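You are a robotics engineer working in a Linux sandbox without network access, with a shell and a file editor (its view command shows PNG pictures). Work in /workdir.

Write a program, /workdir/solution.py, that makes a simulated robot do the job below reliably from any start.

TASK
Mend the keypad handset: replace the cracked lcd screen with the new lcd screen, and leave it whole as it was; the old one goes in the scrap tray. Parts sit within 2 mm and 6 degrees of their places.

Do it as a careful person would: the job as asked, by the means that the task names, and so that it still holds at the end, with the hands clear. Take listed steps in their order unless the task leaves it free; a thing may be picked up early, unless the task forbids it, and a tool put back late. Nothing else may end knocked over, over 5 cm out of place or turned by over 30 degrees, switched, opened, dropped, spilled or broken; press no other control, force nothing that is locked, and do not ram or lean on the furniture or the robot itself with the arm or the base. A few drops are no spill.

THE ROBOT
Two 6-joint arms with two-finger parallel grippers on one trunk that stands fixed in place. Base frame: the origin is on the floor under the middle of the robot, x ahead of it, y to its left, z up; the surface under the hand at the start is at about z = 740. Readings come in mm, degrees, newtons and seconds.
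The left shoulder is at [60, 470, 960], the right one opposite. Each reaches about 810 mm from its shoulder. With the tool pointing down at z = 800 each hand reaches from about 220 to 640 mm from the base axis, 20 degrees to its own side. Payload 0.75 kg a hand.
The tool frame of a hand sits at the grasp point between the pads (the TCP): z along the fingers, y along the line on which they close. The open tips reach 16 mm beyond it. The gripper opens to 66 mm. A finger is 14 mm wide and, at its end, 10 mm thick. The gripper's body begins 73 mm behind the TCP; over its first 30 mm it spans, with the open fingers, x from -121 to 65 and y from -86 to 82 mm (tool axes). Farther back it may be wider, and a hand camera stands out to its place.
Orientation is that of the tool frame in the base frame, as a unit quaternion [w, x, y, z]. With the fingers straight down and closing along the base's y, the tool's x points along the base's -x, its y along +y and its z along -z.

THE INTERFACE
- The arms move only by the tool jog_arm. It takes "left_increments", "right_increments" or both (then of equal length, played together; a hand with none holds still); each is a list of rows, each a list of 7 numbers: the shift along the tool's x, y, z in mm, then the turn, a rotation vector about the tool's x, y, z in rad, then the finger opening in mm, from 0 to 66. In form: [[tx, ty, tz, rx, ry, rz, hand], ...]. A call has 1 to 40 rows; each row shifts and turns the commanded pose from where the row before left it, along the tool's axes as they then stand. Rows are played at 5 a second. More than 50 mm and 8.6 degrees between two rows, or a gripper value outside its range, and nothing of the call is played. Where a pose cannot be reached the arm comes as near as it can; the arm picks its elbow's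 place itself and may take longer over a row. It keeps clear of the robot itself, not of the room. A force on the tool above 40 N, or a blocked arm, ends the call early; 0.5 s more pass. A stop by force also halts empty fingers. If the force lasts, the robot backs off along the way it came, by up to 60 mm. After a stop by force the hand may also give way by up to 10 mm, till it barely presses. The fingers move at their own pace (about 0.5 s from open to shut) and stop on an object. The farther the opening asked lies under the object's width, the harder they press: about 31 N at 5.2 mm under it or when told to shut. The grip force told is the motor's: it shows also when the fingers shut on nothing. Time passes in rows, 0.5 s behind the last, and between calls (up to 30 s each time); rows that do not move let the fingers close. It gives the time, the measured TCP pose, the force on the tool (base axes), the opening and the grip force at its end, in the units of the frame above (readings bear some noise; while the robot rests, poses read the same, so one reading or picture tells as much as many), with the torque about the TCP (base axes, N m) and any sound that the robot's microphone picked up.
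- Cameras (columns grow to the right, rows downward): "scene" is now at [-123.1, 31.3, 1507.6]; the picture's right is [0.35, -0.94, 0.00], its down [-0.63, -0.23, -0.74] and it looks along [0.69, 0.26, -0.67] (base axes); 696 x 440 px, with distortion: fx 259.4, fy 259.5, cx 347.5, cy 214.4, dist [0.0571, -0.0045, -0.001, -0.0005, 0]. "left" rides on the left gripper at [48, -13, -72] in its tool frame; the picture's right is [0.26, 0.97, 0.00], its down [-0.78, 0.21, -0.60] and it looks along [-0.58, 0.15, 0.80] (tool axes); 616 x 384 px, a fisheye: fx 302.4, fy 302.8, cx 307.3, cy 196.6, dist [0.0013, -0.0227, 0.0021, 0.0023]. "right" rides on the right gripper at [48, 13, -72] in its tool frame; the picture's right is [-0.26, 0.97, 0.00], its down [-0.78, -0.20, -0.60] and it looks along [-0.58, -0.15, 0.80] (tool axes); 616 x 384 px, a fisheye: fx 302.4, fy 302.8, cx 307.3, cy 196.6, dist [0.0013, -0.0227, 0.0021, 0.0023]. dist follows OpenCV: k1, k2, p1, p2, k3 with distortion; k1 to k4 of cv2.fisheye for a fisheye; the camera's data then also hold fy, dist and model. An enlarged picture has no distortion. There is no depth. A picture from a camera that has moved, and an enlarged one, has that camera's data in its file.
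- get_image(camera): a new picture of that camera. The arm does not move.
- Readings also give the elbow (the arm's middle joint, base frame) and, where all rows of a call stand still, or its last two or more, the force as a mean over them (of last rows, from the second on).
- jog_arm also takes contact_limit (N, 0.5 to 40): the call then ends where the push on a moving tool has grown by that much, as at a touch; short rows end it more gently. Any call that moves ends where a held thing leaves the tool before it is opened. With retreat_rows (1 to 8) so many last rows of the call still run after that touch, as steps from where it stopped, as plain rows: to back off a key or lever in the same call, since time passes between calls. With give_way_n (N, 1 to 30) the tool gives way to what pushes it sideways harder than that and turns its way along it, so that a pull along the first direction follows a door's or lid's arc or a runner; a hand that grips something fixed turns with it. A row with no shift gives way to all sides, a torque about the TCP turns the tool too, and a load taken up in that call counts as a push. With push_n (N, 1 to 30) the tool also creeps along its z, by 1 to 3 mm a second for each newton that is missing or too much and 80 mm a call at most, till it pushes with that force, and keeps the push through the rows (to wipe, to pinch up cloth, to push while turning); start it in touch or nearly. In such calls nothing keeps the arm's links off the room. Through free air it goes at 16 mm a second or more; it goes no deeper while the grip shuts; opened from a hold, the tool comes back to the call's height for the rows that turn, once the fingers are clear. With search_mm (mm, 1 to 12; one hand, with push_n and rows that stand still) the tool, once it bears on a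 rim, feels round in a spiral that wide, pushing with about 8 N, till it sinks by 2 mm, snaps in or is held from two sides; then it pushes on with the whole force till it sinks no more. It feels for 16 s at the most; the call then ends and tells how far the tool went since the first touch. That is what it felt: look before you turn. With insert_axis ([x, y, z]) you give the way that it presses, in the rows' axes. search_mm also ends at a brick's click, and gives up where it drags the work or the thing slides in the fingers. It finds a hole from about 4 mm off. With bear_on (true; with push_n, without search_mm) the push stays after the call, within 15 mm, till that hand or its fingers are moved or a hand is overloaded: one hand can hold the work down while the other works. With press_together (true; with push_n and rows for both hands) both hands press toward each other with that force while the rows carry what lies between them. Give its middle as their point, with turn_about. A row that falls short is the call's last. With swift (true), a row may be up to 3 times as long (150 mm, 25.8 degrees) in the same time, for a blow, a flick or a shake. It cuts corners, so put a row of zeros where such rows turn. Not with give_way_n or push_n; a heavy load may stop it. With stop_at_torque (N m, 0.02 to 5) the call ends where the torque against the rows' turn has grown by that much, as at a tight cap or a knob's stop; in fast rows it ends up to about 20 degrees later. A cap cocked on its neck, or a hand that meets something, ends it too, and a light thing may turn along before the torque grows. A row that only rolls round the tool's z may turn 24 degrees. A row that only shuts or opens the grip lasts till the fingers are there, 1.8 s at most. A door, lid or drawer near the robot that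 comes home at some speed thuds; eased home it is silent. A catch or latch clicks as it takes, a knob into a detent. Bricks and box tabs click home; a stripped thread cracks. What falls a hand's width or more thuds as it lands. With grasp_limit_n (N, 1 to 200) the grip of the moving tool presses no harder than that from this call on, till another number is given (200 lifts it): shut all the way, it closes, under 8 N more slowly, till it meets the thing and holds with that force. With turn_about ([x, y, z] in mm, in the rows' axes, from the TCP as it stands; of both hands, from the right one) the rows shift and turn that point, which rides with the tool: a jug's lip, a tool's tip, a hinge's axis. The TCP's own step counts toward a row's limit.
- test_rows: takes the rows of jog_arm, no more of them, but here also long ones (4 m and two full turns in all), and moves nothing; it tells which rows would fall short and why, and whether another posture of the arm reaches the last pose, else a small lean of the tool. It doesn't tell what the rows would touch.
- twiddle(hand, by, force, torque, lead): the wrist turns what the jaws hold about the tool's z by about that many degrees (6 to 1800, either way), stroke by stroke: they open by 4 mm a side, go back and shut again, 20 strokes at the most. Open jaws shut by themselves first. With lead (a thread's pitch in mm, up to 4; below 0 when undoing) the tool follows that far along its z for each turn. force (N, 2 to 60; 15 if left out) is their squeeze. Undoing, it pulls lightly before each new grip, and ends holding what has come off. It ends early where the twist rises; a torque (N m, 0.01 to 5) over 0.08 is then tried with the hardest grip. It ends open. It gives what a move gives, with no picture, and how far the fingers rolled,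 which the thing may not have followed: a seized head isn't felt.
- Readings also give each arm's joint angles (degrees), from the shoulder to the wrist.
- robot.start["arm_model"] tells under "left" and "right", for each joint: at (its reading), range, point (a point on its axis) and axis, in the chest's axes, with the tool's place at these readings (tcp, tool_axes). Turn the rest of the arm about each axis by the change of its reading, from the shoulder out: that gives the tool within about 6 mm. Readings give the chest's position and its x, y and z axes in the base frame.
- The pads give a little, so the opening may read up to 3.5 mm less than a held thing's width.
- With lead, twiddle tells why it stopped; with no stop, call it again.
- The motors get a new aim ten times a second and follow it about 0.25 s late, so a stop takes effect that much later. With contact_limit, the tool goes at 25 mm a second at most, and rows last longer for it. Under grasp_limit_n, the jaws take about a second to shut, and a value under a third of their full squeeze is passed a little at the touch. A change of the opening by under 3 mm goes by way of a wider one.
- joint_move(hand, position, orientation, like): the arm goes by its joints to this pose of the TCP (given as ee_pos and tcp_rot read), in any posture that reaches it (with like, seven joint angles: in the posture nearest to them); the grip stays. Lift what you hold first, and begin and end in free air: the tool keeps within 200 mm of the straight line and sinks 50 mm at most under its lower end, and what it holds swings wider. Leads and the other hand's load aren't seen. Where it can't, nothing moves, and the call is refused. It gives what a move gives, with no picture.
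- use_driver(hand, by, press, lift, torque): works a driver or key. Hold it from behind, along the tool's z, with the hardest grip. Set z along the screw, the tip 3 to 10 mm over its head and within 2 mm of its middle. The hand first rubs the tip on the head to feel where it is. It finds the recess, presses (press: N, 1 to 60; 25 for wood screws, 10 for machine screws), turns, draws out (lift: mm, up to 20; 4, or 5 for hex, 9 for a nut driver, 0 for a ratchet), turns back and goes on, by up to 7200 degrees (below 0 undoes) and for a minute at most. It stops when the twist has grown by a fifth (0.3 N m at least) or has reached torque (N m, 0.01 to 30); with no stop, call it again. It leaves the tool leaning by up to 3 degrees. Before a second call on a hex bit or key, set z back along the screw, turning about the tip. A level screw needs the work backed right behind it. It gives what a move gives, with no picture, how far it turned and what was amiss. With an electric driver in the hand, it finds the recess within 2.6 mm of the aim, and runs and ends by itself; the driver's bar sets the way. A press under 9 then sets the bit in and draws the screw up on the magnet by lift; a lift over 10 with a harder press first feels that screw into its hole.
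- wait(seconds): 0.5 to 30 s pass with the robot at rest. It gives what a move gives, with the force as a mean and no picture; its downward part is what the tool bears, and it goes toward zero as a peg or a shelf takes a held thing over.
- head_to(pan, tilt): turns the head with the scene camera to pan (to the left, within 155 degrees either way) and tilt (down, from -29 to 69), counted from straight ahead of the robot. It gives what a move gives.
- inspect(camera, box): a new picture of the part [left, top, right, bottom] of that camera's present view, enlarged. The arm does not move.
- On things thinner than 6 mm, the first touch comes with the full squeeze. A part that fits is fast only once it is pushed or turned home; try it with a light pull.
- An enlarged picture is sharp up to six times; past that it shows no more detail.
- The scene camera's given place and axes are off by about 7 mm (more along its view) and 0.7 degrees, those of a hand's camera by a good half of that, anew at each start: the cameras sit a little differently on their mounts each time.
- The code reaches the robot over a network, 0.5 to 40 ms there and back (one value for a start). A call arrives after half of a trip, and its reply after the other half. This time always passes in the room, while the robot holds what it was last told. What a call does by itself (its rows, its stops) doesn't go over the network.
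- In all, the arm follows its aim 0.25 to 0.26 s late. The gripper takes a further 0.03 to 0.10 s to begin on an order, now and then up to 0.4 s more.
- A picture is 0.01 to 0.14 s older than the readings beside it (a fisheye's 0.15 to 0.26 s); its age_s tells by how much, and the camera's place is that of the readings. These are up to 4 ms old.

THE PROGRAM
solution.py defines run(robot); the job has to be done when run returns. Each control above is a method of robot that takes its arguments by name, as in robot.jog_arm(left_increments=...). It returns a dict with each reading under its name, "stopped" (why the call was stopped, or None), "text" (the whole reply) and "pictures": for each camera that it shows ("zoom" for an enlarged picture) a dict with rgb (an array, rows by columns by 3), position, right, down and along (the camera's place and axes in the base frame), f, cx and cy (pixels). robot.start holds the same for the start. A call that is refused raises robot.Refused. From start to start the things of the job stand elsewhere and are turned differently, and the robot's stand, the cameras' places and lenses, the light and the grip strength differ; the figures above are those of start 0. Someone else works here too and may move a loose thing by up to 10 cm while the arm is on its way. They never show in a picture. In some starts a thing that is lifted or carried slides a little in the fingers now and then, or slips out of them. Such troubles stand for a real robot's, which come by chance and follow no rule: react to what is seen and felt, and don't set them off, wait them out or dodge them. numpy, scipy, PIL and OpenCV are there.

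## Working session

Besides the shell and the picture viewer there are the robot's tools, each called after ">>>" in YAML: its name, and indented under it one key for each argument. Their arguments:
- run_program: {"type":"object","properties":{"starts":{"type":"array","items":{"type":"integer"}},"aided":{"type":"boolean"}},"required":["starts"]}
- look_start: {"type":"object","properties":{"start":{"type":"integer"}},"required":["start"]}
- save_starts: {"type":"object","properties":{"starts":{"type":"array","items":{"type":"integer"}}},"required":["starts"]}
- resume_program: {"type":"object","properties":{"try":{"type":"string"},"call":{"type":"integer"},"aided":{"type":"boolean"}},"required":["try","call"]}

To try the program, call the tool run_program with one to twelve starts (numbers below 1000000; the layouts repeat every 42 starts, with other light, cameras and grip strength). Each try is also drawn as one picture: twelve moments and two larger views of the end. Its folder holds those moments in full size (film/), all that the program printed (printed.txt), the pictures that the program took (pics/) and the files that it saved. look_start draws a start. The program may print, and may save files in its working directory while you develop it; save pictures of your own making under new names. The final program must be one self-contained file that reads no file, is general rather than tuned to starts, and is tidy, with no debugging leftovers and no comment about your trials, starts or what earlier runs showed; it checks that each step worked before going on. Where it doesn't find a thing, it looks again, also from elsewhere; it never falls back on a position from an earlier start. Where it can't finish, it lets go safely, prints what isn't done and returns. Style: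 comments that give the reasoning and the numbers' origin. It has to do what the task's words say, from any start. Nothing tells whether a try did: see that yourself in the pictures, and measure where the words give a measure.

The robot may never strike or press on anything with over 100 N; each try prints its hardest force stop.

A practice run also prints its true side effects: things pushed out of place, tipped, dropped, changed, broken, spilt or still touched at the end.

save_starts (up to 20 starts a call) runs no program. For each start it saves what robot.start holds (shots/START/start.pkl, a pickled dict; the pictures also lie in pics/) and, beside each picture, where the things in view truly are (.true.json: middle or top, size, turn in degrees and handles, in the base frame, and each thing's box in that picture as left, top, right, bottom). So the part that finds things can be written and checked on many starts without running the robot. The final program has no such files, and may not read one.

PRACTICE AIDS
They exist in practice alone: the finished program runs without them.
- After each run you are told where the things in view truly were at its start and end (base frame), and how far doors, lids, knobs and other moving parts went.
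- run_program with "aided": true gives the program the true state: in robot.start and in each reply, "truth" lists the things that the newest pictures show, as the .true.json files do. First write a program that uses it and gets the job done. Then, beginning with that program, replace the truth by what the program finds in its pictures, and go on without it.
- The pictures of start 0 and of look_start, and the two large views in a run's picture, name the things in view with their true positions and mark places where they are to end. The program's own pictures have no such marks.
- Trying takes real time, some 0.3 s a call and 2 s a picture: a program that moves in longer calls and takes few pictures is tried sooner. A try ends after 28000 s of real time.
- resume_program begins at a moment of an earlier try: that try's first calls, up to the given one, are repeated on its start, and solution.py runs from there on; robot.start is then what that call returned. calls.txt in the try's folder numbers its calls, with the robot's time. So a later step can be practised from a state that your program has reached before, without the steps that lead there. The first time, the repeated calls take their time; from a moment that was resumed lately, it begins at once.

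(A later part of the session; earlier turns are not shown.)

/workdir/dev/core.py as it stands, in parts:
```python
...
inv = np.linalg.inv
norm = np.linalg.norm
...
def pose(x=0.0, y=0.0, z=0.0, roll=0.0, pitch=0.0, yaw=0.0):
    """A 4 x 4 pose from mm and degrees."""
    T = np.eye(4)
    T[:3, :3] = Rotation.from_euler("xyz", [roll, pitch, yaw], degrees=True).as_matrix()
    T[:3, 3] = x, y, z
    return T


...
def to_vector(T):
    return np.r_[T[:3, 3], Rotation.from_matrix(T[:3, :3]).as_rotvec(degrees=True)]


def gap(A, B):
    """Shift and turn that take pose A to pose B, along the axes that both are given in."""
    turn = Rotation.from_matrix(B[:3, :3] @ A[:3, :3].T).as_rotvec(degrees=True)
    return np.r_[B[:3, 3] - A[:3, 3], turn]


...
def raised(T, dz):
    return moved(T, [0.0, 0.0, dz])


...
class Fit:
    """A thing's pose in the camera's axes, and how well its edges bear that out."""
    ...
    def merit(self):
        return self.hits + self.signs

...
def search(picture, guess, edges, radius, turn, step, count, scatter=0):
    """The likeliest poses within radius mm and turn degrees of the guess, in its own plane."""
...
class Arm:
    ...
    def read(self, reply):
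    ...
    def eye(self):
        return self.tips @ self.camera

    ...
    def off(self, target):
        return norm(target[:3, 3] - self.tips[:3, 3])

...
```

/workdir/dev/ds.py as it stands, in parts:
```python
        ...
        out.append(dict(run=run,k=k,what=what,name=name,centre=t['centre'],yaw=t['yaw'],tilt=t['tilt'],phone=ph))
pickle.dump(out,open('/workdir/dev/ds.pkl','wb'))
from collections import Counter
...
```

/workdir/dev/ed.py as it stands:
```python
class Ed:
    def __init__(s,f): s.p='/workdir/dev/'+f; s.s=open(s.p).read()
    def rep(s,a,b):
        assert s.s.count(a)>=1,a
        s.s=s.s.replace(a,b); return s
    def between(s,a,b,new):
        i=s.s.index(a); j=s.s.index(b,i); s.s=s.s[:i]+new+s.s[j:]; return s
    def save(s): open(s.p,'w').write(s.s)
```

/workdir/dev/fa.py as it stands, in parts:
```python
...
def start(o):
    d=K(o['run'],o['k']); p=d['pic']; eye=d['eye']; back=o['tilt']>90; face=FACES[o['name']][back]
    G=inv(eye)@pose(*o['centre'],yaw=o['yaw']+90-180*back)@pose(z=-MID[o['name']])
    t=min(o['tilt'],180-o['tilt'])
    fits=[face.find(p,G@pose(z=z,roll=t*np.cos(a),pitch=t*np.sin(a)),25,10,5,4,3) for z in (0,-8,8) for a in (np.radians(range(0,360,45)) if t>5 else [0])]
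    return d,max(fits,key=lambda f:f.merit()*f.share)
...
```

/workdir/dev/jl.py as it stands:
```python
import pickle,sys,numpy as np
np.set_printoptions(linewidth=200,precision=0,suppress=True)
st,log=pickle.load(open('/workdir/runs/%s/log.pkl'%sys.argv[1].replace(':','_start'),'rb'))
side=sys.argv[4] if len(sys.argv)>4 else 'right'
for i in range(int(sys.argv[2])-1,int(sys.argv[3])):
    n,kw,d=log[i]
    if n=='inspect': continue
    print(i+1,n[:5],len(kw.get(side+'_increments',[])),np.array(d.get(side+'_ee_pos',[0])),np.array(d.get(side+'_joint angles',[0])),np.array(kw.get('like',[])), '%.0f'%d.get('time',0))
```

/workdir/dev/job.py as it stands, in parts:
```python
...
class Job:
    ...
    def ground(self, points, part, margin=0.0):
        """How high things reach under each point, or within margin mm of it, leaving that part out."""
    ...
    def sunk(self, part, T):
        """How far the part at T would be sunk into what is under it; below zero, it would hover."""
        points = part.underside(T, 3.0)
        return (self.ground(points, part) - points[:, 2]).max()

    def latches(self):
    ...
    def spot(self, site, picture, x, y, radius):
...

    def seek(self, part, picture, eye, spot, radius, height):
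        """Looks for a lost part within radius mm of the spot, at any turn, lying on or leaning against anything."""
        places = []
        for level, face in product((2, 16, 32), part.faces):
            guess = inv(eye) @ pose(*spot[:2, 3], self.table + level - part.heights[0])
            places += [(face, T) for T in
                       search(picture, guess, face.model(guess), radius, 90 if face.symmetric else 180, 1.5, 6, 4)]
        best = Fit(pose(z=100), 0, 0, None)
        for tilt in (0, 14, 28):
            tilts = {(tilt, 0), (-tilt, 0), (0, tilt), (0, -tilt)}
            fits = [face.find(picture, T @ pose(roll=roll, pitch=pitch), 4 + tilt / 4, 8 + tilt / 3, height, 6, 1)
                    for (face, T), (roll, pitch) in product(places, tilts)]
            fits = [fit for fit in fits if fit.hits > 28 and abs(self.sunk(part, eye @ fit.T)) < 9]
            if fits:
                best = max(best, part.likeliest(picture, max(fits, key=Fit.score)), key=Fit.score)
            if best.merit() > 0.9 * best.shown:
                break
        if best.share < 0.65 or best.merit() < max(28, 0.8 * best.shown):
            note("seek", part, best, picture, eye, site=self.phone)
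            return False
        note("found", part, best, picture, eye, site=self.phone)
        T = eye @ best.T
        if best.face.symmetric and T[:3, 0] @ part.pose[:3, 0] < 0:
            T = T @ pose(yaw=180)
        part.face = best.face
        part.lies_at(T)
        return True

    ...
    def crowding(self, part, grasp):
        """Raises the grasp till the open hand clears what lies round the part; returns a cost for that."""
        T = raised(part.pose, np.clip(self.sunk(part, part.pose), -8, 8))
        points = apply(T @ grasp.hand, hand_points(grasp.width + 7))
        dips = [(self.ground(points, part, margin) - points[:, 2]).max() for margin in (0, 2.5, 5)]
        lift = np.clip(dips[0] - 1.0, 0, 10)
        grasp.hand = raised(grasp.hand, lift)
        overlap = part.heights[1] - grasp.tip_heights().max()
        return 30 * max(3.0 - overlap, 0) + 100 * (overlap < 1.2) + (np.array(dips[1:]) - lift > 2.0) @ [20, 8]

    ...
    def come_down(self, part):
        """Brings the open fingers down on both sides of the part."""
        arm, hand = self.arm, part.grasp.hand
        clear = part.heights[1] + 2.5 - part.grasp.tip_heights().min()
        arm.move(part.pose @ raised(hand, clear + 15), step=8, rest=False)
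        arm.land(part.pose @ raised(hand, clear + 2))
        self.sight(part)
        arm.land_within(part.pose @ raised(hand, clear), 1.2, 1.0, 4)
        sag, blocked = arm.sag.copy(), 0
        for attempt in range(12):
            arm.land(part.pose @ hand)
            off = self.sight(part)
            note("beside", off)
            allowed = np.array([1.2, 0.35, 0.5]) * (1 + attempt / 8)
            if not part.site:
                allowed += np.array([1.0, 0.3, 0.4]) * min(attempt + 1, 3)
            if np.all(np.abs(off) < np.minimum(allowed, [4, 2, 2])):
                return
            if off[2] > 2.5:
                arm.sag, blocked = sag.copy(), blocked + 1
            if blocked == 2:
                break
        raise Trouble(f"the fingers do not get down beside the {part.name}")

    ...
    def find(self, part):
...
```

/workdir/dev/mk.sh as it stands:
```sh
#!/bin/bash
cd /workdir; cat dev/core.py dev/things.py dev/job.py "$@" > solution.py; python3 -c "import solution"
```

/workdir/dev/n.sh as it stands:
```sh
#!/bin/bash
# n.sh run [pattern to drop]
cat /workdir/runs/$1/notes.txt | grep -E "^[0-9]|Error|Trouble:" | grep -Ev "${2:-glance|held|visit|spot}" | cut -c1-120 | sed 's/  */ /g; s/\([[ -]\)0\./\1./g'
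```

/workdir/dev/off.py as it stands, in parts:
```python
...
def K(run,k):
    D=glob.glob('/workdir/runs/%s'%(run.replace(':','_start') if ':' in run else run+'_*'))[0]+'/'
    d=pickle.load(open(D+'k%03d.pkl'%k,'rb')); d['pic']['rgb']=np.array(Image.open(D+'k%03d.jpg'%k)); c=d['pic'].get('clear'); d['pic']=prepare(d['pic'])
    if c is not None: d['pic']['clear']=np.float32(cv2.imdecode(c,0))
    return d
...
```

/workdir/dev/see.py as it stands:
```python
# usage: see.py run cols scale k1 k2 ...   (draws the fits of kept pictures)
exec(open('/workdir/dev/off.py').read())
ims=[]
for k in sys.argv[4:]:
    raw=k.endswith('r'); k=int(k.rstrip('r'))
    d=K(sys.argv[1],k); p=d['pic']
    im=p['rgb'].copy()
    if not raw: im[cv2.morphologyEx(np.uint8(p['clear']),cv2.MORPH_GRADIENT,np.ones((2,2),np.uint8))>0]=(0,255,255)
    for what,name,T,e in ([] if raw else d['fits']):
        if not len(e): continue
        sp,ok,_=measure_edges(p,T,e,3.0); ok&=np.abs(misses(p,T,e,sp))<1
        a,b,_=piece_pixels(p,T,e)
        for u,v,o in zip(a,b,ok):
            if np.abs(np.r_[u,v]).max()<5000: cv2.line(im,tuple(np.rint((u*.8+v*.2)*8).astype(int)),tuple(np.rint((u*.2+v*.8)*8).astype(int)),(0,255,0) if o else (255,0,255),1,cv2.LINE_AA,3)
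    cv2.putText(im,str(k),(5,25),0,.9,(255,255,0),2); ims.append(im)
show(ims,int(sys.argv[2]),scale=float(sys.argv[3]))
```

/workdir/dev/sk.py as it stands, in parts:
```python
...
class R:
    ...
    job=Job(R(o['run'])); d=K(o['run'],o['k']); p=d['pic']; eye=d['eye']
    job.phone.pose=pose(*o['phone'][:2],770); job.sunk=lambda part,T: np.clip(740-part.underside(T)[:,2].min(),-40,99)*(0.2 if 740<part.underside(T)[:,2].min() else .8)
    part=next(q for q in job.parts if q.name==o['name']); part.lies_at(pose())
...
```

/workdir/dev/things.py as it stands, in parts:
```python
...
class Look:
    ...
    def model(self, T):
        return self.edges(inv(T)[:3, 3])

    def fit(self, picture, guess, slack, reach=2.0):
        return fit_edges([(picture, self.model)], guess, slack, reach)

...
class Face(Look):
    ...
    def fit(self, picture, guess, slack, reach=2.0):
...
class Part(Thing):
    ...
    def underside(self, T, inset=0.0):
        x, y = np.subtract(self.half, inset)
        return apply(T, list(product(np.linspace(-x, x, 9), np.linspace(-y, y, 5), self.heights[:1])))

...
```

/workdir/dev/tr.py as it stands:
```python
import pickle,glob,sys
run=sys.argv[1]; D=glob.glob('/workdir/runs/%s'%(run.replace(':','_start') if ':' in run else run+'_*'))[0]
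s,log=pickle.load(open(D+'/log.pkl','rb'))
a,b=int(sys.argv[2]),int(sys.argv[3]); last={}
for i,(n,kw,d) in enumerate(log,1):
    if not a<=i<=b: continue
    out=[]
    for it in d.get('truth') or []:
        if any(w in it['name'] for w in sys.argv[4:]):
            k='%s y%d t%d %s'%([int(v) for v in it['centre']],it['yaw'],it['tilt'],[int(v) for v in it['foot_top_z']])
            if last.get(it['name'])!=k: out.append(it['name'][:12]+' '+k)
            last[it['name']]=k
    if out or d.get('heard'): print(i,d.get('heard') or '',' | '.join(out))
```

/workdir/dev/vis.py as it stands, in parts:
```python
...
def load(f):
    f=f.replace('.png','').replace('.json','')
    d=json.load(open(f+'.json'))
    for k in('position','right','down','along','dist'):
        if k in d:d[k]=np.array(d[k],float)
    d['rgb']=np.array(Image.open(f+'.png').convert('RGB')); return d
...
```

```bash
cd /workdir; dev/n.sh 047_start129 "glance|spot|held|land" | awk '$1>=190 && $1<=332' | cut -c1-110 | head -60; python3 dev/tr.py 047:129 195 330 "new" | awk '{k=$5$6$7$8$9; if(k!=p)print; p=k}' | head -20
```

```text
191 k44 seek new screen(BACK) 35/52+-4 [-79.64 18.48 1.57 7.74 9.79 87.49]
193 k45 seek new screen(BACK) 36/52+-4 [-80.16 -15.50 1.61 -10.64 6.94 -92.13]
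195 k46 seek new screen(BACK) 38/52+-4 [-80.34 -17.62 1.61 -10.32 6.97 -91.89]
197 k47 found new screen(BACK) 32/37+0 [-66.20 173.77 -15.16 1.69 -29.49 3.04]
197 chose left (0, 10) -26 [5.20 .00] True 57
199 chose left (0, 10) -26 [5.20 .00] True 49
201 k48 lying new screen(BACK) 26/49+-2 [-60.53 170.83 -13.73 2.63 -29.79 1.78]
204 k49 seek new screen(BACK) 0/0+0 [-128.86 219.93 93.38 90.21 117.10 42.28]
209 k50 seek new screen(BACK) 31/39+0 [-84.10 229.96 4.27 -4.40 -20.25 -.35]
211 k51 seek new screen(BACK) 36/52+-3 [-79.78 18.23 1.83 8.66 8.99 88.52]
213 k52 seek new screen(BACK) 36/52+-3 [-79.94 16.49 1.51 8.32 8.81 88.39]
215 k53 found new screen(BACK) 31/37+0 [-66.12 173.81 -15.11 2.25 -30.06 3.42]
215 chose left (0, 10) -26 [5.20 .00] True 49
217 k54 lying new screen(BACK) 26/52+-2 [-75.55 168.23 -17.29 -4.33 -34.77 1.63]
220 k55 seek new screen(BACK) 0/0+0 [-65.45 104.77 91.16 87.87 114.55 45.27]
225 k56 seek new screen(BACK) 36/52+-4 [-81.02 -14.42 1.90 -10.71 6.50 -92.27]
227 k57 seek new screen(BACK) 40/52+-4 [-84.41 -14.53 7.50 -11.16 7.17 -92.24]
229 k58 seek new screen(BACK) 40/52+-5 [-85.53 -16.49 8.61 -10.90 7.17 -92.02]
231 k59 found new screen(BACK) 32/38+0 [-73.30 232.96 -9.48 -4.74 -27.20 -.22]
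231 chose left (0, 10) -28 [6.00 .00] True 58
233 k60 lying new screen(BACK) 29/52+-6 [-78.54 231.91 -14.26 9.91 -26.97 -.37]
236 k61 seek new screen(BACK) 0/0+0 [-48.71 296.30 91.60 90.47 117.45 42.66]
241 k62 found new screen(BACK) 32/37+0 [-65.59 174.54 -15.50 2.05 -30.36 2.77]
241 chose left (0, 10) -26 [5.20 .00] True 49
243 k63 lying new screen(BACK) 21/46+-1 [-60.32 169.12 -13.46 3.21 -29.36 1.74]
246 k64 seek new screen(BACK) 29/51+0 [-202.84 95.15 -28.73 -26.82 21.46 -91.67]
251 k65 found new screen(BACK) 31/37+0 [-69.11 232.80 -15.27 -4.11 -27.03 -.79]
251 chose left (0, 10) -28 [6.00 .00] True 57
253 k66 lying new screen(BACK) 27/52+-2 [-64.70 231.51 -12.95 -5.84 -13.86 -1.31]
256 k67 seek new screen(BACK) 0/0+0 [-14.31 210.40 89.36 90.76 117.50 42.40]
261 k68 found new screen(BACK) 30/35+0 [-58.27 234.55 -15.18 2.03 11.94 4.83]
261 chose left (0, 10) -26 [6.00 .00] True 91
263 k69 lying new screen(BACK) 28/52+-2 [-54.60 231.89 -16.47 5.40 10.57 3.12]
266 k70 seek new screen(BACK) 0/0+0 [-104.53 295.84 95.25 90.13 117.36 42.39]
271 k71 seek new screen(BACK) 34/52+0 [-211.49 344.00 -26.36 -9.26 10.56 81.82]
273 k72 seek new screen(BACK) 34/52+-6 [-68.28 -20.85 3.45 4.18 -15.58 2.18]
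275 k73 seek new screen(BACK) 38/52+-4 [-85.26 -16.41 8.29 -10.85 7.20 -91.99]
277 k74 found new screen(BACK) 30/37+0 [-66.20 173.90 -15.18 2.97 -27.96 3.18]
277 chose left (0, 10) -26 [5.20 .00] True 49
279 k75 lying new screen(BACK) 29/52+-1 [-61.27 171.15 -11.57 13.07 -25.58 5.69]
282 k76 seek new screen(BACK) 0/0+0 [-88.19 107.28 90.72 90.69 117.34 42.70]
287 k77 seek new screen(BACK) 38/52+-4 [-80.88 -14.65 1.66 -10.55 6.49 -92.22]
289 k78 seek new screen(BACK) 37/52+-4 [-80.24 -15.65 1.66 -10.72 6.99 -92.11]
291 k79 seek new screen(BACK) 36/52+-2 [19.61 2.24 3.76 1.41 -.07 -.77]
293 k80 found new screen(BACK) 32/37+0 [-66.16 173.87 -15.12 1.82 -30.34 3.03]
293 chose left (0, 10) -26 [5.20 .00] True 49
295 k81 lying new screen(BACK) 24/52+-2 [-60.30 170.58 -13.31 1.47 -18.23 1.42]
295 TROUBLE the hand's camera does not find the new screen
295 ===== seat new screen
301 k82 seek new screen(BACK) 0/0+0 [-22.89 220.05 89.51 91.11 117.57 42.27]
306 k83 seek new screen(BACK) 29/37+0 [-65.54 173.56 -14.99 3.03 -32.83 3.16]
308 k84 seek new screen(BACK) 36/52+-4 [-79.77 18.32 1.75 8.72 8.66 88.61]
310 k85 seek new screen(BACK) 40/52+-4 [-85.68 -16.39 8.87 -11.00 7.09 -92.14]
312 k86 found new screen(BACK) 30/37+0 [-65.66 173.68 -15.67 .62 -30.00 2.74]
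312 chose left (0, 10) -26 [5.20 .00] True 49
314 k87 lying new screen(BACK) 24/52+-1 [-59.81 170.89 -13.87 -.28 -18.26 .59]
317 k88 found new screen(BACK) 32/40+0 [-84.49 167.93 2.37 2.05 -17.52 1.53]
317 chose right (-90, 10) -26 [5.20 20.40] True 40
320 chose right (-90, 10) -26 [5.20 20.40] True 32
322 k89 lying new screen(BACK) 32/52+-2 [-75.63 175.15 14.66 2.40 -16.21 4.09]
195  new lcd scre [467, -130, 769] y-85 t41 [756, 783]
```

```bash
cd /workdir; dev/n.sh 047_start99 "glance|spot|held" | awk '$1>=245 && $1<=300' | cut -c1-110 | head -50; python3 dev/jl.py 047:99 256 264
```

```text
248 k62 found bezel 54/55+16 [20.22 -51.43 -16.24 24.58 2.38 -1.79]
248 chose right (90, 0) 4 [1.60 3.10] False 60
250 k63 lying bezel 63/64+24 [12.79 -42.99 -21.39 31.20 3.32 1.52]
250 chose right (90, 0) 12 [2.60 9.40] False 68
252 k64 lying bezel 64/64+12 [11.70 -35.19 -17.50 33.53 4.20 2.56]
252 chose right (0, 0) 4 [1.60 .00] True 0
254 k65 lying bezel 45/45+23 [11.73 -39.63 -21.90 32.29 4.10 1.61]
254 chose right (0, -10) 4 [1.60 .00] True 18
257 k66 lying bezel 65/67+14 [13.97 -41.03 -20.50 32.61 4.29 2.02]
258 land [-1.05 -1.07 1.18 -.32 .05 .30]
259 land [.14 -.57 1.12 -.04 -.01 -.02]
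260 land [-.44 -.34 1.16 .05 .23 -.10]
261 land [.34 -.81 1.25 .26 -.10 -.09]
262 >> stopped in row 10 (right hand): the force on the tool passed its limit at 40 N (the readings are from a
262 TROUBLE the right arm was stopped: stopped in row 10 (right hand): the force on the tool passed its limit 
262 ===== seat bezel
265 chose right (0, 0) 4 [1.60 .00] True 28
267 k67 lying bezel 46/46+22 [12.27 -41.27 -21.98 31.90 4.00 1.81]
267 chose right (0, 0) 4 [1.60 .00] True 20
270 k68 lying bezel 67/67+20 [14.07 -41.35 -20.29 32.38 4.18 2.02]
271 land [-.89 -2.16 1.42 .07 .58 -.37]
272 land [.04 -.87 1.61 .16 .38 -.40]
273 land [-.95 .47 1.63 .35 -.01 .24]
274 land [-1.26 -1.63 1.38 -.02 .24 -.05]
275 >> stopped in row 11 (right hand): the force on the tool passed its limit at 40 N (the readings are from a
275 TROUBLE the right arm was stopped: stopped in row 11 (right hand): the force on the tool passed its limit 
275 ===== seat bezel
278 chose right (0, 10) 4 [2.10 .00] True 38
280 k69 lying bezel 53/53+15 [13.43 -41.18 -21.37 31.89 3.46 1.68]
280 chose right (0, 10) 4 [2.00 .00] True 30
283 k70 lying bezel 67/67+7 [14.03 -41.17 -20.09 32.09 4.08 1.72]
284 land [-.02 -1.77 1.33 -.21 .54 -.28]
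285 land [-1.45 -1.74 1.36 -.02 .49 .20]
286 land [-1.43 -.76 1.68 .30 .46 -.04]
287 land [-1.25 -.71 1.56 .17 .44 .13]
289 k71 lying bezel 65/67+14 [14.55 -41.70 -20.17 32.05 4.10 1.92]
289 beside [-4.17 2.99 5.23]
290 >> stopped in row 11 (right hand): the force on the tool passed its limit at 40 N (the readings are from a
290 TROUBLE the right arm was stopped: stopped in row 11 (right hand): the force on the tool passed its limit 
290 ===== seat bezel
296 chose right (0, -10) 6 [1.70 .00] True 52
298 k72 lying bezel 44/44+29 [12.16 -41.41 -22.97 32.14 4.15 1.91]
298 chose right (0, -10) 10 [2.20 .00] True 56
298 drag [-.00 -50.00 .00]
256 jog_a 11 [ 377. -116.  769.] [ 39.  34.   0. 106.  48.  30.   2.] [] 467
258 jog_a 11 [ 377. -115.  769.] [ 39.  34.   0. 106.  48.  30.   2.] [] 470
259 jog_a 11 [ 378. -114.  769.] [ 39.  34.   0. 106.  49.  30.   1.] [] 472
260 jog_a 11 [ 378. -114.  769.] [ 39.  34.   0. 106.  49.  30.   1.] [] 475
261 jog_a 11 [ 378. -115.  769.] [ 39.  34.   0. 106.  50.  30.   0.] [] 478
262 jog_a 11 [ 377. -111.  770.] [ 39.  34.   0. 106.  53.  30.  -3.] [] 480
263 jog_a 2 [ 376. -109.  772.] [ 39.  34.   0. 106.  53.  30.  -3.] [] 481
264 jog_a 4 [ 374. -110.  797.] [ 39.  31.   0. 106.  48.  33.   3.] [] 482
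```

```bash
cd /workdir; dev/n.sh 047_start128 "glance|spot|held|land" | awk '$1>=190 && $1<=400' | grep -E "found|chose|TROUBLE|drag|beside|gripped" | cut -c1-90 | awk '/beside/{n++;last=$3" "$4" "$5;next} {if(n){printf "  %dx beside %s\n",n,last;n=0} print}' | head -48; python3 dev/tr.py 047:128 195 400 "new" | awk '{k=$5$6$7$8$9; if(k!=p)print; p=k}' | head -12
```

```text
  13x beside the fingers do
222 chose right (0, -10) 0 [2.90 .00] True 52
224 chose right (0, -10) 0 [3.00 .00] True 46
  8x beside the fingers do
246 chose right (0, 10) 0 [2.90 .00] True 50
249 chose right (0, 10) 0 [3.00 .00] True 47
  13x beside the fingers do
284 chose right (0, 0) 0 [3.00 .00] True 83
286 chose right (0, 0) 0 [3.00 .00] True 76
286 drag [-48.30 12.94 .00]
295 k82 found new screen 42/49+6 [-45.91 -78.76 -23.67 5.02 -13.38 -6.71]
295 chose right (0, 0) 2 [1.40 .00] True -5
297 chose right (0, 0) 0 [2.60 .00] True 33
299 chose right (0, 10) 0 [2.90 .00] True 59
  13x beside the fingers do
331 chose right (0, 0) 0 [2.90 .00] True 68
333 chose right (0, 0) 0 [3.00 .00] True 63
  13x beside the fingers do
364 chose right (90, 0) 4 [.70 3.10] False 68
367 chose right (90, 0) 4 [.70 3.10] False 60
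  2x beside [-.39 .18 .02]
377 gripped [-.88 .34 .11 -.27 -.13 -.19] 44.6
391 chose right (0, 0) 6 [.80 .00] True 2
394 chose right (0, 0) 6 [.80 .00] True -6
195  new lcd scre [333, -134, 742] y-100 t0 [740, 744]
290  new lcd scre [334, -133, 742] y-100 t0 [740, 744]
291  new lcd scre [320, -127, 742] y-100 t0 [740, 744]
376  new lcd scre [319, -126, 742] y-100 t0 [740, 744]
378  new lcd scre [318, -127, 751] y-100 t0 [749, 754]
379  new lcd scre [319, -125, 765] y-100 t0 [763, 767]
380  new lcd scre [319, -126, 796] y-100 t0 [793, 798]
381  new lcd scre [263, 52, 791] y-90 t1 [788, 793]
382  new lcd scre [262, 55, 770] y-89 t0 [768, 773]
384  new lcd scre [262, 55, 767] y-89 t0 [765, 769]
385  new lcd scre [263, 53, 758] y-89 t1 [756, 760]
386  new lcd scre [263, 55, 754] y-89 t0 [752, 756]
```

```bash
cd /workdir; tail -3 solution.py; dev/n.sh 047_start128 "glance|spot|held" | awk '$1>=186 && $1<=220' | cut -c1-100 | head -40; python3 dev/see.py 047:128 3 0.6 46 48 50
```

```text
Arm.send = send
SEED = 1
CHANCE = {'front': 0.5, 'bezel': 0.8, 'cracked screen': 0.8, 'new screen': 0.9}
186 k43 found new screen 54/54+6 [-33.10 -84.49 -30.63 .31 .04 -10.60]
186 chose right (0, 0) 0 [3.20 .00] True 41
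188 k44 lying new screen 71/71+6 [-31.92 -83.81 -30.19 .01 -.13 -10.93]
188 chose right (0, 0) 0 [3.00 .00] True 37
191 k45 lying new screen 63/71+6 [-31.70 -83.99 -29.92 -.09 -.18 -11.04]
192 land [1.65 1.52 -.83 .04 .29 -.38]
193 land [1.31 -.21 .58 .33 .03 -.11]
194 land [1.24 -.12 .25 -.02 -.10 -.01]
195 land [-1.03 -.14 -.93 -.04 .15 .06]
197 k46 lying new screen 68/71+6 [-31.79 -83.45 -29.77 -.06 -.13 -11.08]
197 beside [1.16 -2.26 2.08]
199 k47 lying new screen 71/71+6 [-31.50 -83.84 -30.00 -.30 -.16 -11.00]
199 beside [.64 .01 2.56]
201 k48 lying new screen 71/71+6 [-31.48 -83.78 -29.82 -.21 -.33 -11.19]
201 beside [.09 -.35 2.30]
203 k49 lying new screen 64/71+6 [-31.66 -83.75 -29.71 -.06 -.16 -11.04]
203 beside [.31 -.97 2.18]
205 k50 lying new screen 65/71+6 [-31.62 -83.68 -29.70 -.05 -.17 -11.01]
205 beside [-.33 -.80 2.28]
207 k51 lying new screen 63/71+6 [-31.64 -84.04 -29.80 -.14 -.13 -11.05]
207 beside [.82 .49 2.37]
209 k52 lying new screen 62/71+6 [-31.58 -83.82 -29.79 -.14 -.18 -10.99]
209 beside [-.52 1.21 2.16]
211 k53 lying new screen 65/71+6 [-31.67 -83.77 -29.78 -.19 -.18 -11.03]
211 beside [.18 -.76 2.06]
213 k54 lying new screen 70/71+6 [-31.37 -83.82 -30.15 -.03 -.39 -11.03]
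213 beside [-1.19 .06 2.43]
215 k55 lying new screen 68/71+6 [-31.44 -83.81 -29.79 -.10 -.13 -11.10]
215 beside [.52 -.95 2.33]
217 k56 lying new screen 62/71+6 [-31.42 -83.70 -29.82 -.14 -.09 -11.08]
217 beside [1.80 -.54 2.10]
219 k57 lying new screen 62/71+6 [-31.46 -83.80 -29.62 -.11 -.11 -11.08]
219 beside [-.72 .66 2.12]
219 TROUBLE the fingers do not get down beside the new screen
219 ===== seat new screen
```

View /tmp/m.png

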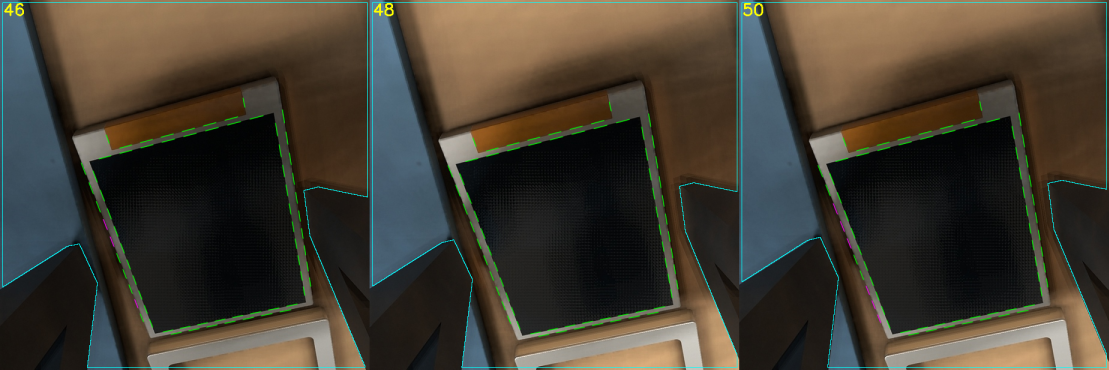

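```bash
cd /workdir/dev; python3 - <<'E'
import sys; sys.path.insert(0,'/workdir/dev')
from ed import Ed
e=Ed('job.py')
e.rep('''        T = raised(part.pose, np.clip(self.sunk(part, part.pose), -8, 8))
''','''        T = raised(part.pose, np.clip(self.sunk(part, part.pose), -8, 8))
''')
e.rep('''        """How far the part at T would be sunk into what is under it; below zero, it would hover."""
        points = part.underside(T, 3.0)
        return (self.ground(points, part) - points[:, 2]).max()
''','''        """How far the low side of the part at T would be sunk into what is under it; below zero, it would hover."""
        points = part.underside(T, 3.0)
        depths = self.ground(points, part) - points[:, 2]
        return min(depths.max(), max(depths[points[:, 2] < points[:, 2].min() + 5].max(), 0))
''')
e.rep('100 * (overlap < 1.2)','100 * (overlap < 1.8)')
e.rep('if off[2] > 2.5:','if off[2] > 2.0:')
e.rep('for tilt in (0, 14, 28):','for tilt in (0, 14, 28, 42):')
e.rep('best.merit() < max(28, 0.8 * best.shown)','best.merit() < max(37, 0.8 * best.shown)')
e.save()
E
cat ds.py; python3 - <<'E'
import pickle
ds=pickle.load(open('/workdir/dev/ds.pkl','rb'))
print(len(ds), sum(o['what'] in('seek','found') for o in ds), sorted(set(o['run'][:3] for o in ds)))
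print(sorted(round(o['tilt']) for o in ds if o['what'] in('found',)))
E
```

```text
# list of kept pictures of loose parts with the truth
import pickle,glob,re,numpy as np,sys
N={'front':'phone front','bezel':'screen bezel','cracked screen':'cracked lcd screen','new screen':'new lcd screen'}
out=[]
for D in sorted(glob.glob('/workdir/runs/0[3-9]*_start*')):
    try: s,log=pickle.load(open(D+'/log.pkl','rb')); notes=open(D+'/notes.txt').read().split('\n')
    except Exception: continue
    run=D.split('/')[-1].replace('_start',':'); last={}; cnt={}
    ph=next(t for t in s['truth'] if t['name']=='phone holder')['centre']
    for l in notes:
        m=re.match(r'(\d+) k(\d+) (found|seek|lying|shot) (front|bezel|cracked screen|new screen)',l)
        if not m: continue
        c,k,what,name=int(m[1]),int(m[2]),m[3],m[4]
        t=next((t for _,_,e in log[:c][::-1] for t in e.get('truth') or [] if t['name']==N[name]),None)
        if t is None: continue
        key=(name,tuple(np.round(np.array(t['centre'])/6)),round(t['tilt']/5))
        if what in('found','seek','shot'): last[name]=key
        if last.get(name)!=key: continue
        cnt[key,what]=cnt.get((key,what),0)+1
        if cnt[key,what]>(6 if what=='shot' else 3 if what=='lying' else 2): continue
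        out.append(dict(run=run,k=k,what=what,name=name,centre=t['centre'],yaw=t['yaw'],tilt=t['tilt'],phone=ph))
pickle.dump(out,open('/workdir/dev/ds.pkl','wb'))
from collections import Counter
print(len(out),Counter((o['name'][:5],o['what'] in('found','seek'),o['tilt']>90) for o in out))
345 103 ['031', '032', '033', '034', '036', '037', '038', '039', '041', '042']
[0, 0, 0, 0, 0, 0, 0, 0, 0, 0, 0, 0, 0, 0, 0, 0, 0, 0, 0, 0, 0, 0, 0, 0, 0, 0, 0, 0, 0, 0, 0, 0, 0, 0, 0, 0, 0, 0, 3, 3, 3, 5, 5, 5, 5, 5, 6, 7, 7, 7, 7, 8, 9, 9, 9, 11, 11, 12, 12, 16, 18, 18, 18, 18, 19, 20, 20, 21, 22, 22, 25, 26, 28, 29, 31, 32, 172, 172, 180, 180, 180, 180, 180, 180, 180, 180]
```

```bash
cd /workdir; python3 dev/ds.py; python3 - <<'E'
import pickle
ds=pickle.load(open('/workdir/dev/ds.pkl','rb'))
print(sum(o['what'] in('seek','found') for o in ds))
print([(o['run'],o['k'],o['what'],round(o['tilt'])) for o in ds if o['what'] in('found','seek') and 33<o['tilt']<150])
E
dev/n.sh 047_start129 "glance|spot|held" | awk '$1>=176 && $1<=192' | cut -c1-100; python3 dev/see.py 047:129 2 0.8 43r 45r
```

```text
1033 Counter({('bezel', False, False): 265, ('new s', False, False): 166, ('bezel', True, False): 108, ('front', False, False): 102, ('new s', True, False): 71, ('crack', False, False): 61, ('bezel', False, True): 51, ('new s', False, True): 42, ('front', False, True): 40, ('front', True, False): 34, ('crack', True, False): 29, ('bezel', True, True): 15, ('new s', True, True): 14, ('front', True, True): 13, ('crack', False, True): 12, ('crack', True, True): 10})
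294
[('044:99', 43, 'seek', 90), ('044:99', 44, 'seek', 90), ('044:99', 88, 'found', 90), ('044:99', 119, 'found', 90), ('045:130', 41, 'seek', 90), ('045:130', 42, 'seek', 90), ('045:130', 50, 'found', 90), ('045:130', 61, 'found', 90), ('045:96', 95, 'seek', 90), ('045:96', 96, 'seek', 90), ('045:96', 101, 'found', 90), ('045:96', 109, 'found', 90), ('046:96', 67, 'seek', 90), ('046:96', 68, 'seek', 90), ('047:126', 14, 'found', 37), ('047:129', 43, 'seek', 41), ('047:129', 44, 'seek', 41), ('047:129', 47, 'found', 41), ('047:129', 53, 'found', 41)]
179 DROP new screen
180 TROUBLE drop (injected)
180 ===== seat new screen
186 k43 seek new screen 38/61+-3 [5.80 -25.97 -5.32 -9.85 41.90 -173.20]
191 k44 seek new screen(BACK) 35/52+-4 [-79.64 18.48 1.57 7.74 9.79 87.49]
```

View /tmp/m.png

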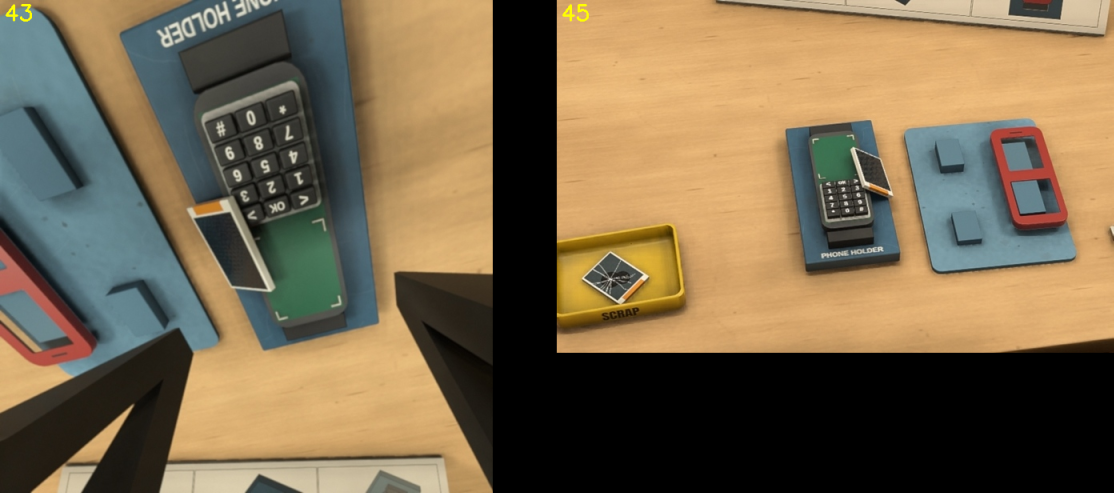

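```bash
cd /workdir; time python3 dev/sk.py "o['run'] in('047:129','047:126') and 33<o['tilt']<60" -v
```

```text
ok  047:126 14 bezel t37  vis d55 55/55+52 6s
miss 047:129 43 new s t41  vis d7 38/52+-2 10s
miss 047:129 44 new s t41 scene vis d36 40/52+-3 8s
miss 047:129 47 new s t41 scene  d283 30/37+0 7s
miss 047:129 53 new s t41 scene  d282 32/37+0 7s
5
real	0m38.280s
user	0m37.179s
sys	0m1.288s
```

```bash
cd /workdir; cat > /tmp/a.py <<'E'
src=open('/workdir/dev/sk.py').read().split('sel=[')[0]; exec(src)
np.set_printoptions(precision=1,suppress=True,linewidth=160)
for k in (43,45):
    job=Job(R('047:129')); d=K('047:129',k); p=d['pic']; eye=d['eye']; part=job.new; face=part.faces[0]
    o=[o for o in ds if o['run']=='047:129' and o['k']==43][0]
    best=max((face.find(p,inv(eye)@pose(*o['centre'],yaw=o['yaw']+90)@pose(roll=r)@pose(z=-2+dz),20,8,5,6,3) for r in (41,-41) for dz in (0,-8,8)),key=Fit.merit)
    print(k,best.hits,best.shown,best.signs,to_vector(eye@best.T))
    c=(eye@best.T)[:3,3]
    for level in (2,16,32):
        guess=inv(eye)@pose(*c[:2],740+level)
        print(level,[to_vector(eye@T)[[0,1,5]]-[*c[:2],0] for T in search(p,guess,face.model(guess),80,180,1.5,6,4)])
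E
python3 /tmp/a.py
```

```text
43 45 61 6 [ 470.1 -134.2  764.6   40.4    1.7    4.5]
2 [array([-33. ,   1.5,  92.4]), array([ -28.5,   31.5, -180. ]), array([-69. ,   3. ,  92.4]), array([-33.,  21.,  -0.]), array([-31.5,  43.5,  -0. ]), array([ -39.,   -6., -180.])]
16 [array([-34.5,   6. ,  87.6]), array([-69. ,   6. ,  92.4]), array([-46.5,   6. ,  87.6]), array([-30. ,  45. ,   4.9]), array([-0. ,  4.5, 92.4]), array([  54. ,    6. , -175.1])]
32 [array([-34.5,  40.5, -87.6]), array([-34.5,  52.5, -87.6]), array([ 45. ,  12. , 175.1]), array([-34.5,  28.5, -87.6]), array([ 3. ,  7.5, 73. ]), array([-19.5,  51. , -97.3])]
45 49 61 6 [ 474.9 -135.7  759.6   41.3    2.8    4. ]
2 [array([-55.5,  19.5,  92.4]), array([-55.5,   6. ,  92.4]), array([-21. ,  27. , -87.6]), array([-55.5,  33. ,  87.6]), array([-73.5,   4.5,  92.4]), array([-25.5,   7.5, 141.1])]
16 [array([-66. ,  21. ,  92.4]), array([-66. ,   9. ,  92.4]), array([-67.5,  37.5, -92.4]), array([-67.5,  55.5, -87.6]), array([-31.5,  27. , -92.4]), array([ 49.5,   4.5, 175.1])]
32 [array([-78. ,  10.5,  92.4]), array([-78. ,  22.5,  92.4]), array([-79.5,  37.5, -87.6]), array([ 1.5, 30. ,  4.9]), array([ 33. ,   7.5, 180. ]), array([-79.5,  57. , -87.6])]
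```

```bash
cd /workdir/dev; python3 - <<'E'
import sys; sys.path.insert(0,'/workdir/dev')
from ed import Ed
e=Ed('job.py')
e.between('    def seek(self','            fits = [fit for fit in fits if fit.hits > 28','''    def slopes(self):
        """Planes in which a part would lean steeply on a wall of the holder, the phone or the tray, and their widths."""
        for site, yaw in product((self.phone, self.tray), (0, 90, 180, 270)):
            for x, y, *half, top in site.blocks:
                out, along = half[::-1 if yaw % 180 else 1]
                if along > 22 and top != 0:
                    yield site.pose @ pose(x, y, top, yaw=yaw) @ pose(out, pitch=42) @ pose(8), along

    def guesses(self, part, picture, eye, spot, radius):
        """Rounds of poses in which a lost part might lie: level, ever more tilted, and at last against a wall."""
        def likely(planes, count):
            return [(face, T) for (plane, width), face in product(planes, part.faces) for T in
                    search(picture, inv(eye) @ plane, face.model(inv(eye) @ plane), width,
                           90 if face.symmetric else 180, 1.5, count, 4)]

        level = likely([(pose(*spot[:2, 3], self.table + z - part.heights[0]), radius) for z in (2, 16, 32)], 6)
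        for tilt in (0, 14, 28):
            tilts = {(tilt, 0), (-tilt, 0), (0, tilt), (0, -tilt)}
            yield tilt, [(face, T @ pose(roll=roll, pitch=pitch)) for (face, T), (roll, pitch) in product(level, tilts)]
        yield 14, likely([(plane, width) for plane, width in self.slopes()
                          if norm(gap(spot, plane)[:2]) < radius + width and (inv(plane) @ eye)[2, 3] > 30], 4)

    def seek(self, part, picture, eye, spot, radius, height):
        """Looks for a lost part within radius mm of the spot, at any turn, lying on or leaning against anything."""
        best = Fit(pose(z=100), 0, 0, None)
        for tilt, guesses in self.guesses(part, picture, eye, spot, radius):
            fits = [face.find(picture, T, 4 + tilt / 4, 8 + tilt / 3, height, 6, 1) for face, T in guesses]
''')
e.save()
e=Ed('sk.py')
e.rep("job.phone.pose=pose(*o['phone'][:2],770);","job.phone.pose=pose(*o['phone'][:2],770); tr=next(t for t in job.robot.start['truth'] if t['name']=='scrap tray'); job.tray.pose=pose(*tr['centre'][:2],744,yaw=tr['yaw']+90);")
e.save()
E
cd ..; time python3 dev/sk.py "o['run'] in('047:129','047:126') and 33<o['tilt']<60" -v
```

```text
ok  047:126 14 bezel t37  vis d55 55/55+52 6s
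ok  047:129 43 new s t41  vis d7 47/61+6 9s
ok  047:129 44 new s t41 scene vis d36 43/61+6 7s
miss 047:129 47 new s t41 scene  d283 31/37+0 7s
miss 047:129 53 new s t41 scene  d282 32/37+0 7s
5
real	0m37.164s
user	0m35.939s
sys	0m1.416s
```

```bash
cd /workdir; export OMP_NUM_THREADS=1 OPENBLAS_NUM_THREADS=1; (python3 dev/sk.py "abs(o['tilt']-90)>10 and o['run']<'043'" > /tmp/sk1.txt 2>&1 &) ; timeout 570 python3 dev/sk.py "abs(o['tilt']-90)>10 and o['run']>='043' and o['run'][:3] in('043','047')" > /tmp/sk2.txt 2>&1; sleep 5; cat /tmp/sk1.txt /tmp/sk2.txt
```

```text
miss 038:94 29 new s t0   d122 34/52+0 6s
miss 039:89 8 front t20  vis d104 45/61+1 15s
miss 039:89 58 bezel t22   d38 57/85+-2 14s
miss 039:89 60 bezel t22   d47 53/86+-3 14s
miss 039:89 67 bezel t22   d91 58/86+-2 16s
miss 039:91 60 bezel t18  vis d131 55/86+-3 13s
miss 039:91 87 bezel t18  vis d123 61/86+1 13s
miss 042:89 33 crack t180   d114 29/52+0 9s
WRONG 042:95 65 bezel t31 scene vis d43 55/55+25 12s
miss 043:100 32 crack t3   d102 36/61+6 9s
WRONG 043:100 34 crack t3 scene vis d24 58/61+6 1s
miss 043:98 25 crack t180  vis d121 30/52+0 9s
miss 047:129 47 new s t41 scene  d283 31/37+0 7s
miss 047:129 53 new s t41 scene  d282 32/37+0 7s
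miss 047:97 48 bezel t27  vis d83 67/95+-24 13s
WRONG 047:97 49 bezel t27 scene vis d61 55/55+23 11s
miss 047:97 51 bezel t27 scene vis d162 35/85+-1 8s
87
```

```bash
cd /workdir; sleep 120; cat /tmp/sk1.txt | tail -3; pkill -f sk.py; dev/mk.sh dev/hook.py dev/drop.py
```

```text
miss 042:89 33 crack t180   d114 29/52+0 9s
WRONG 042:95 65 bezel t31 scene vis d43 55/55+25 12s
103
```

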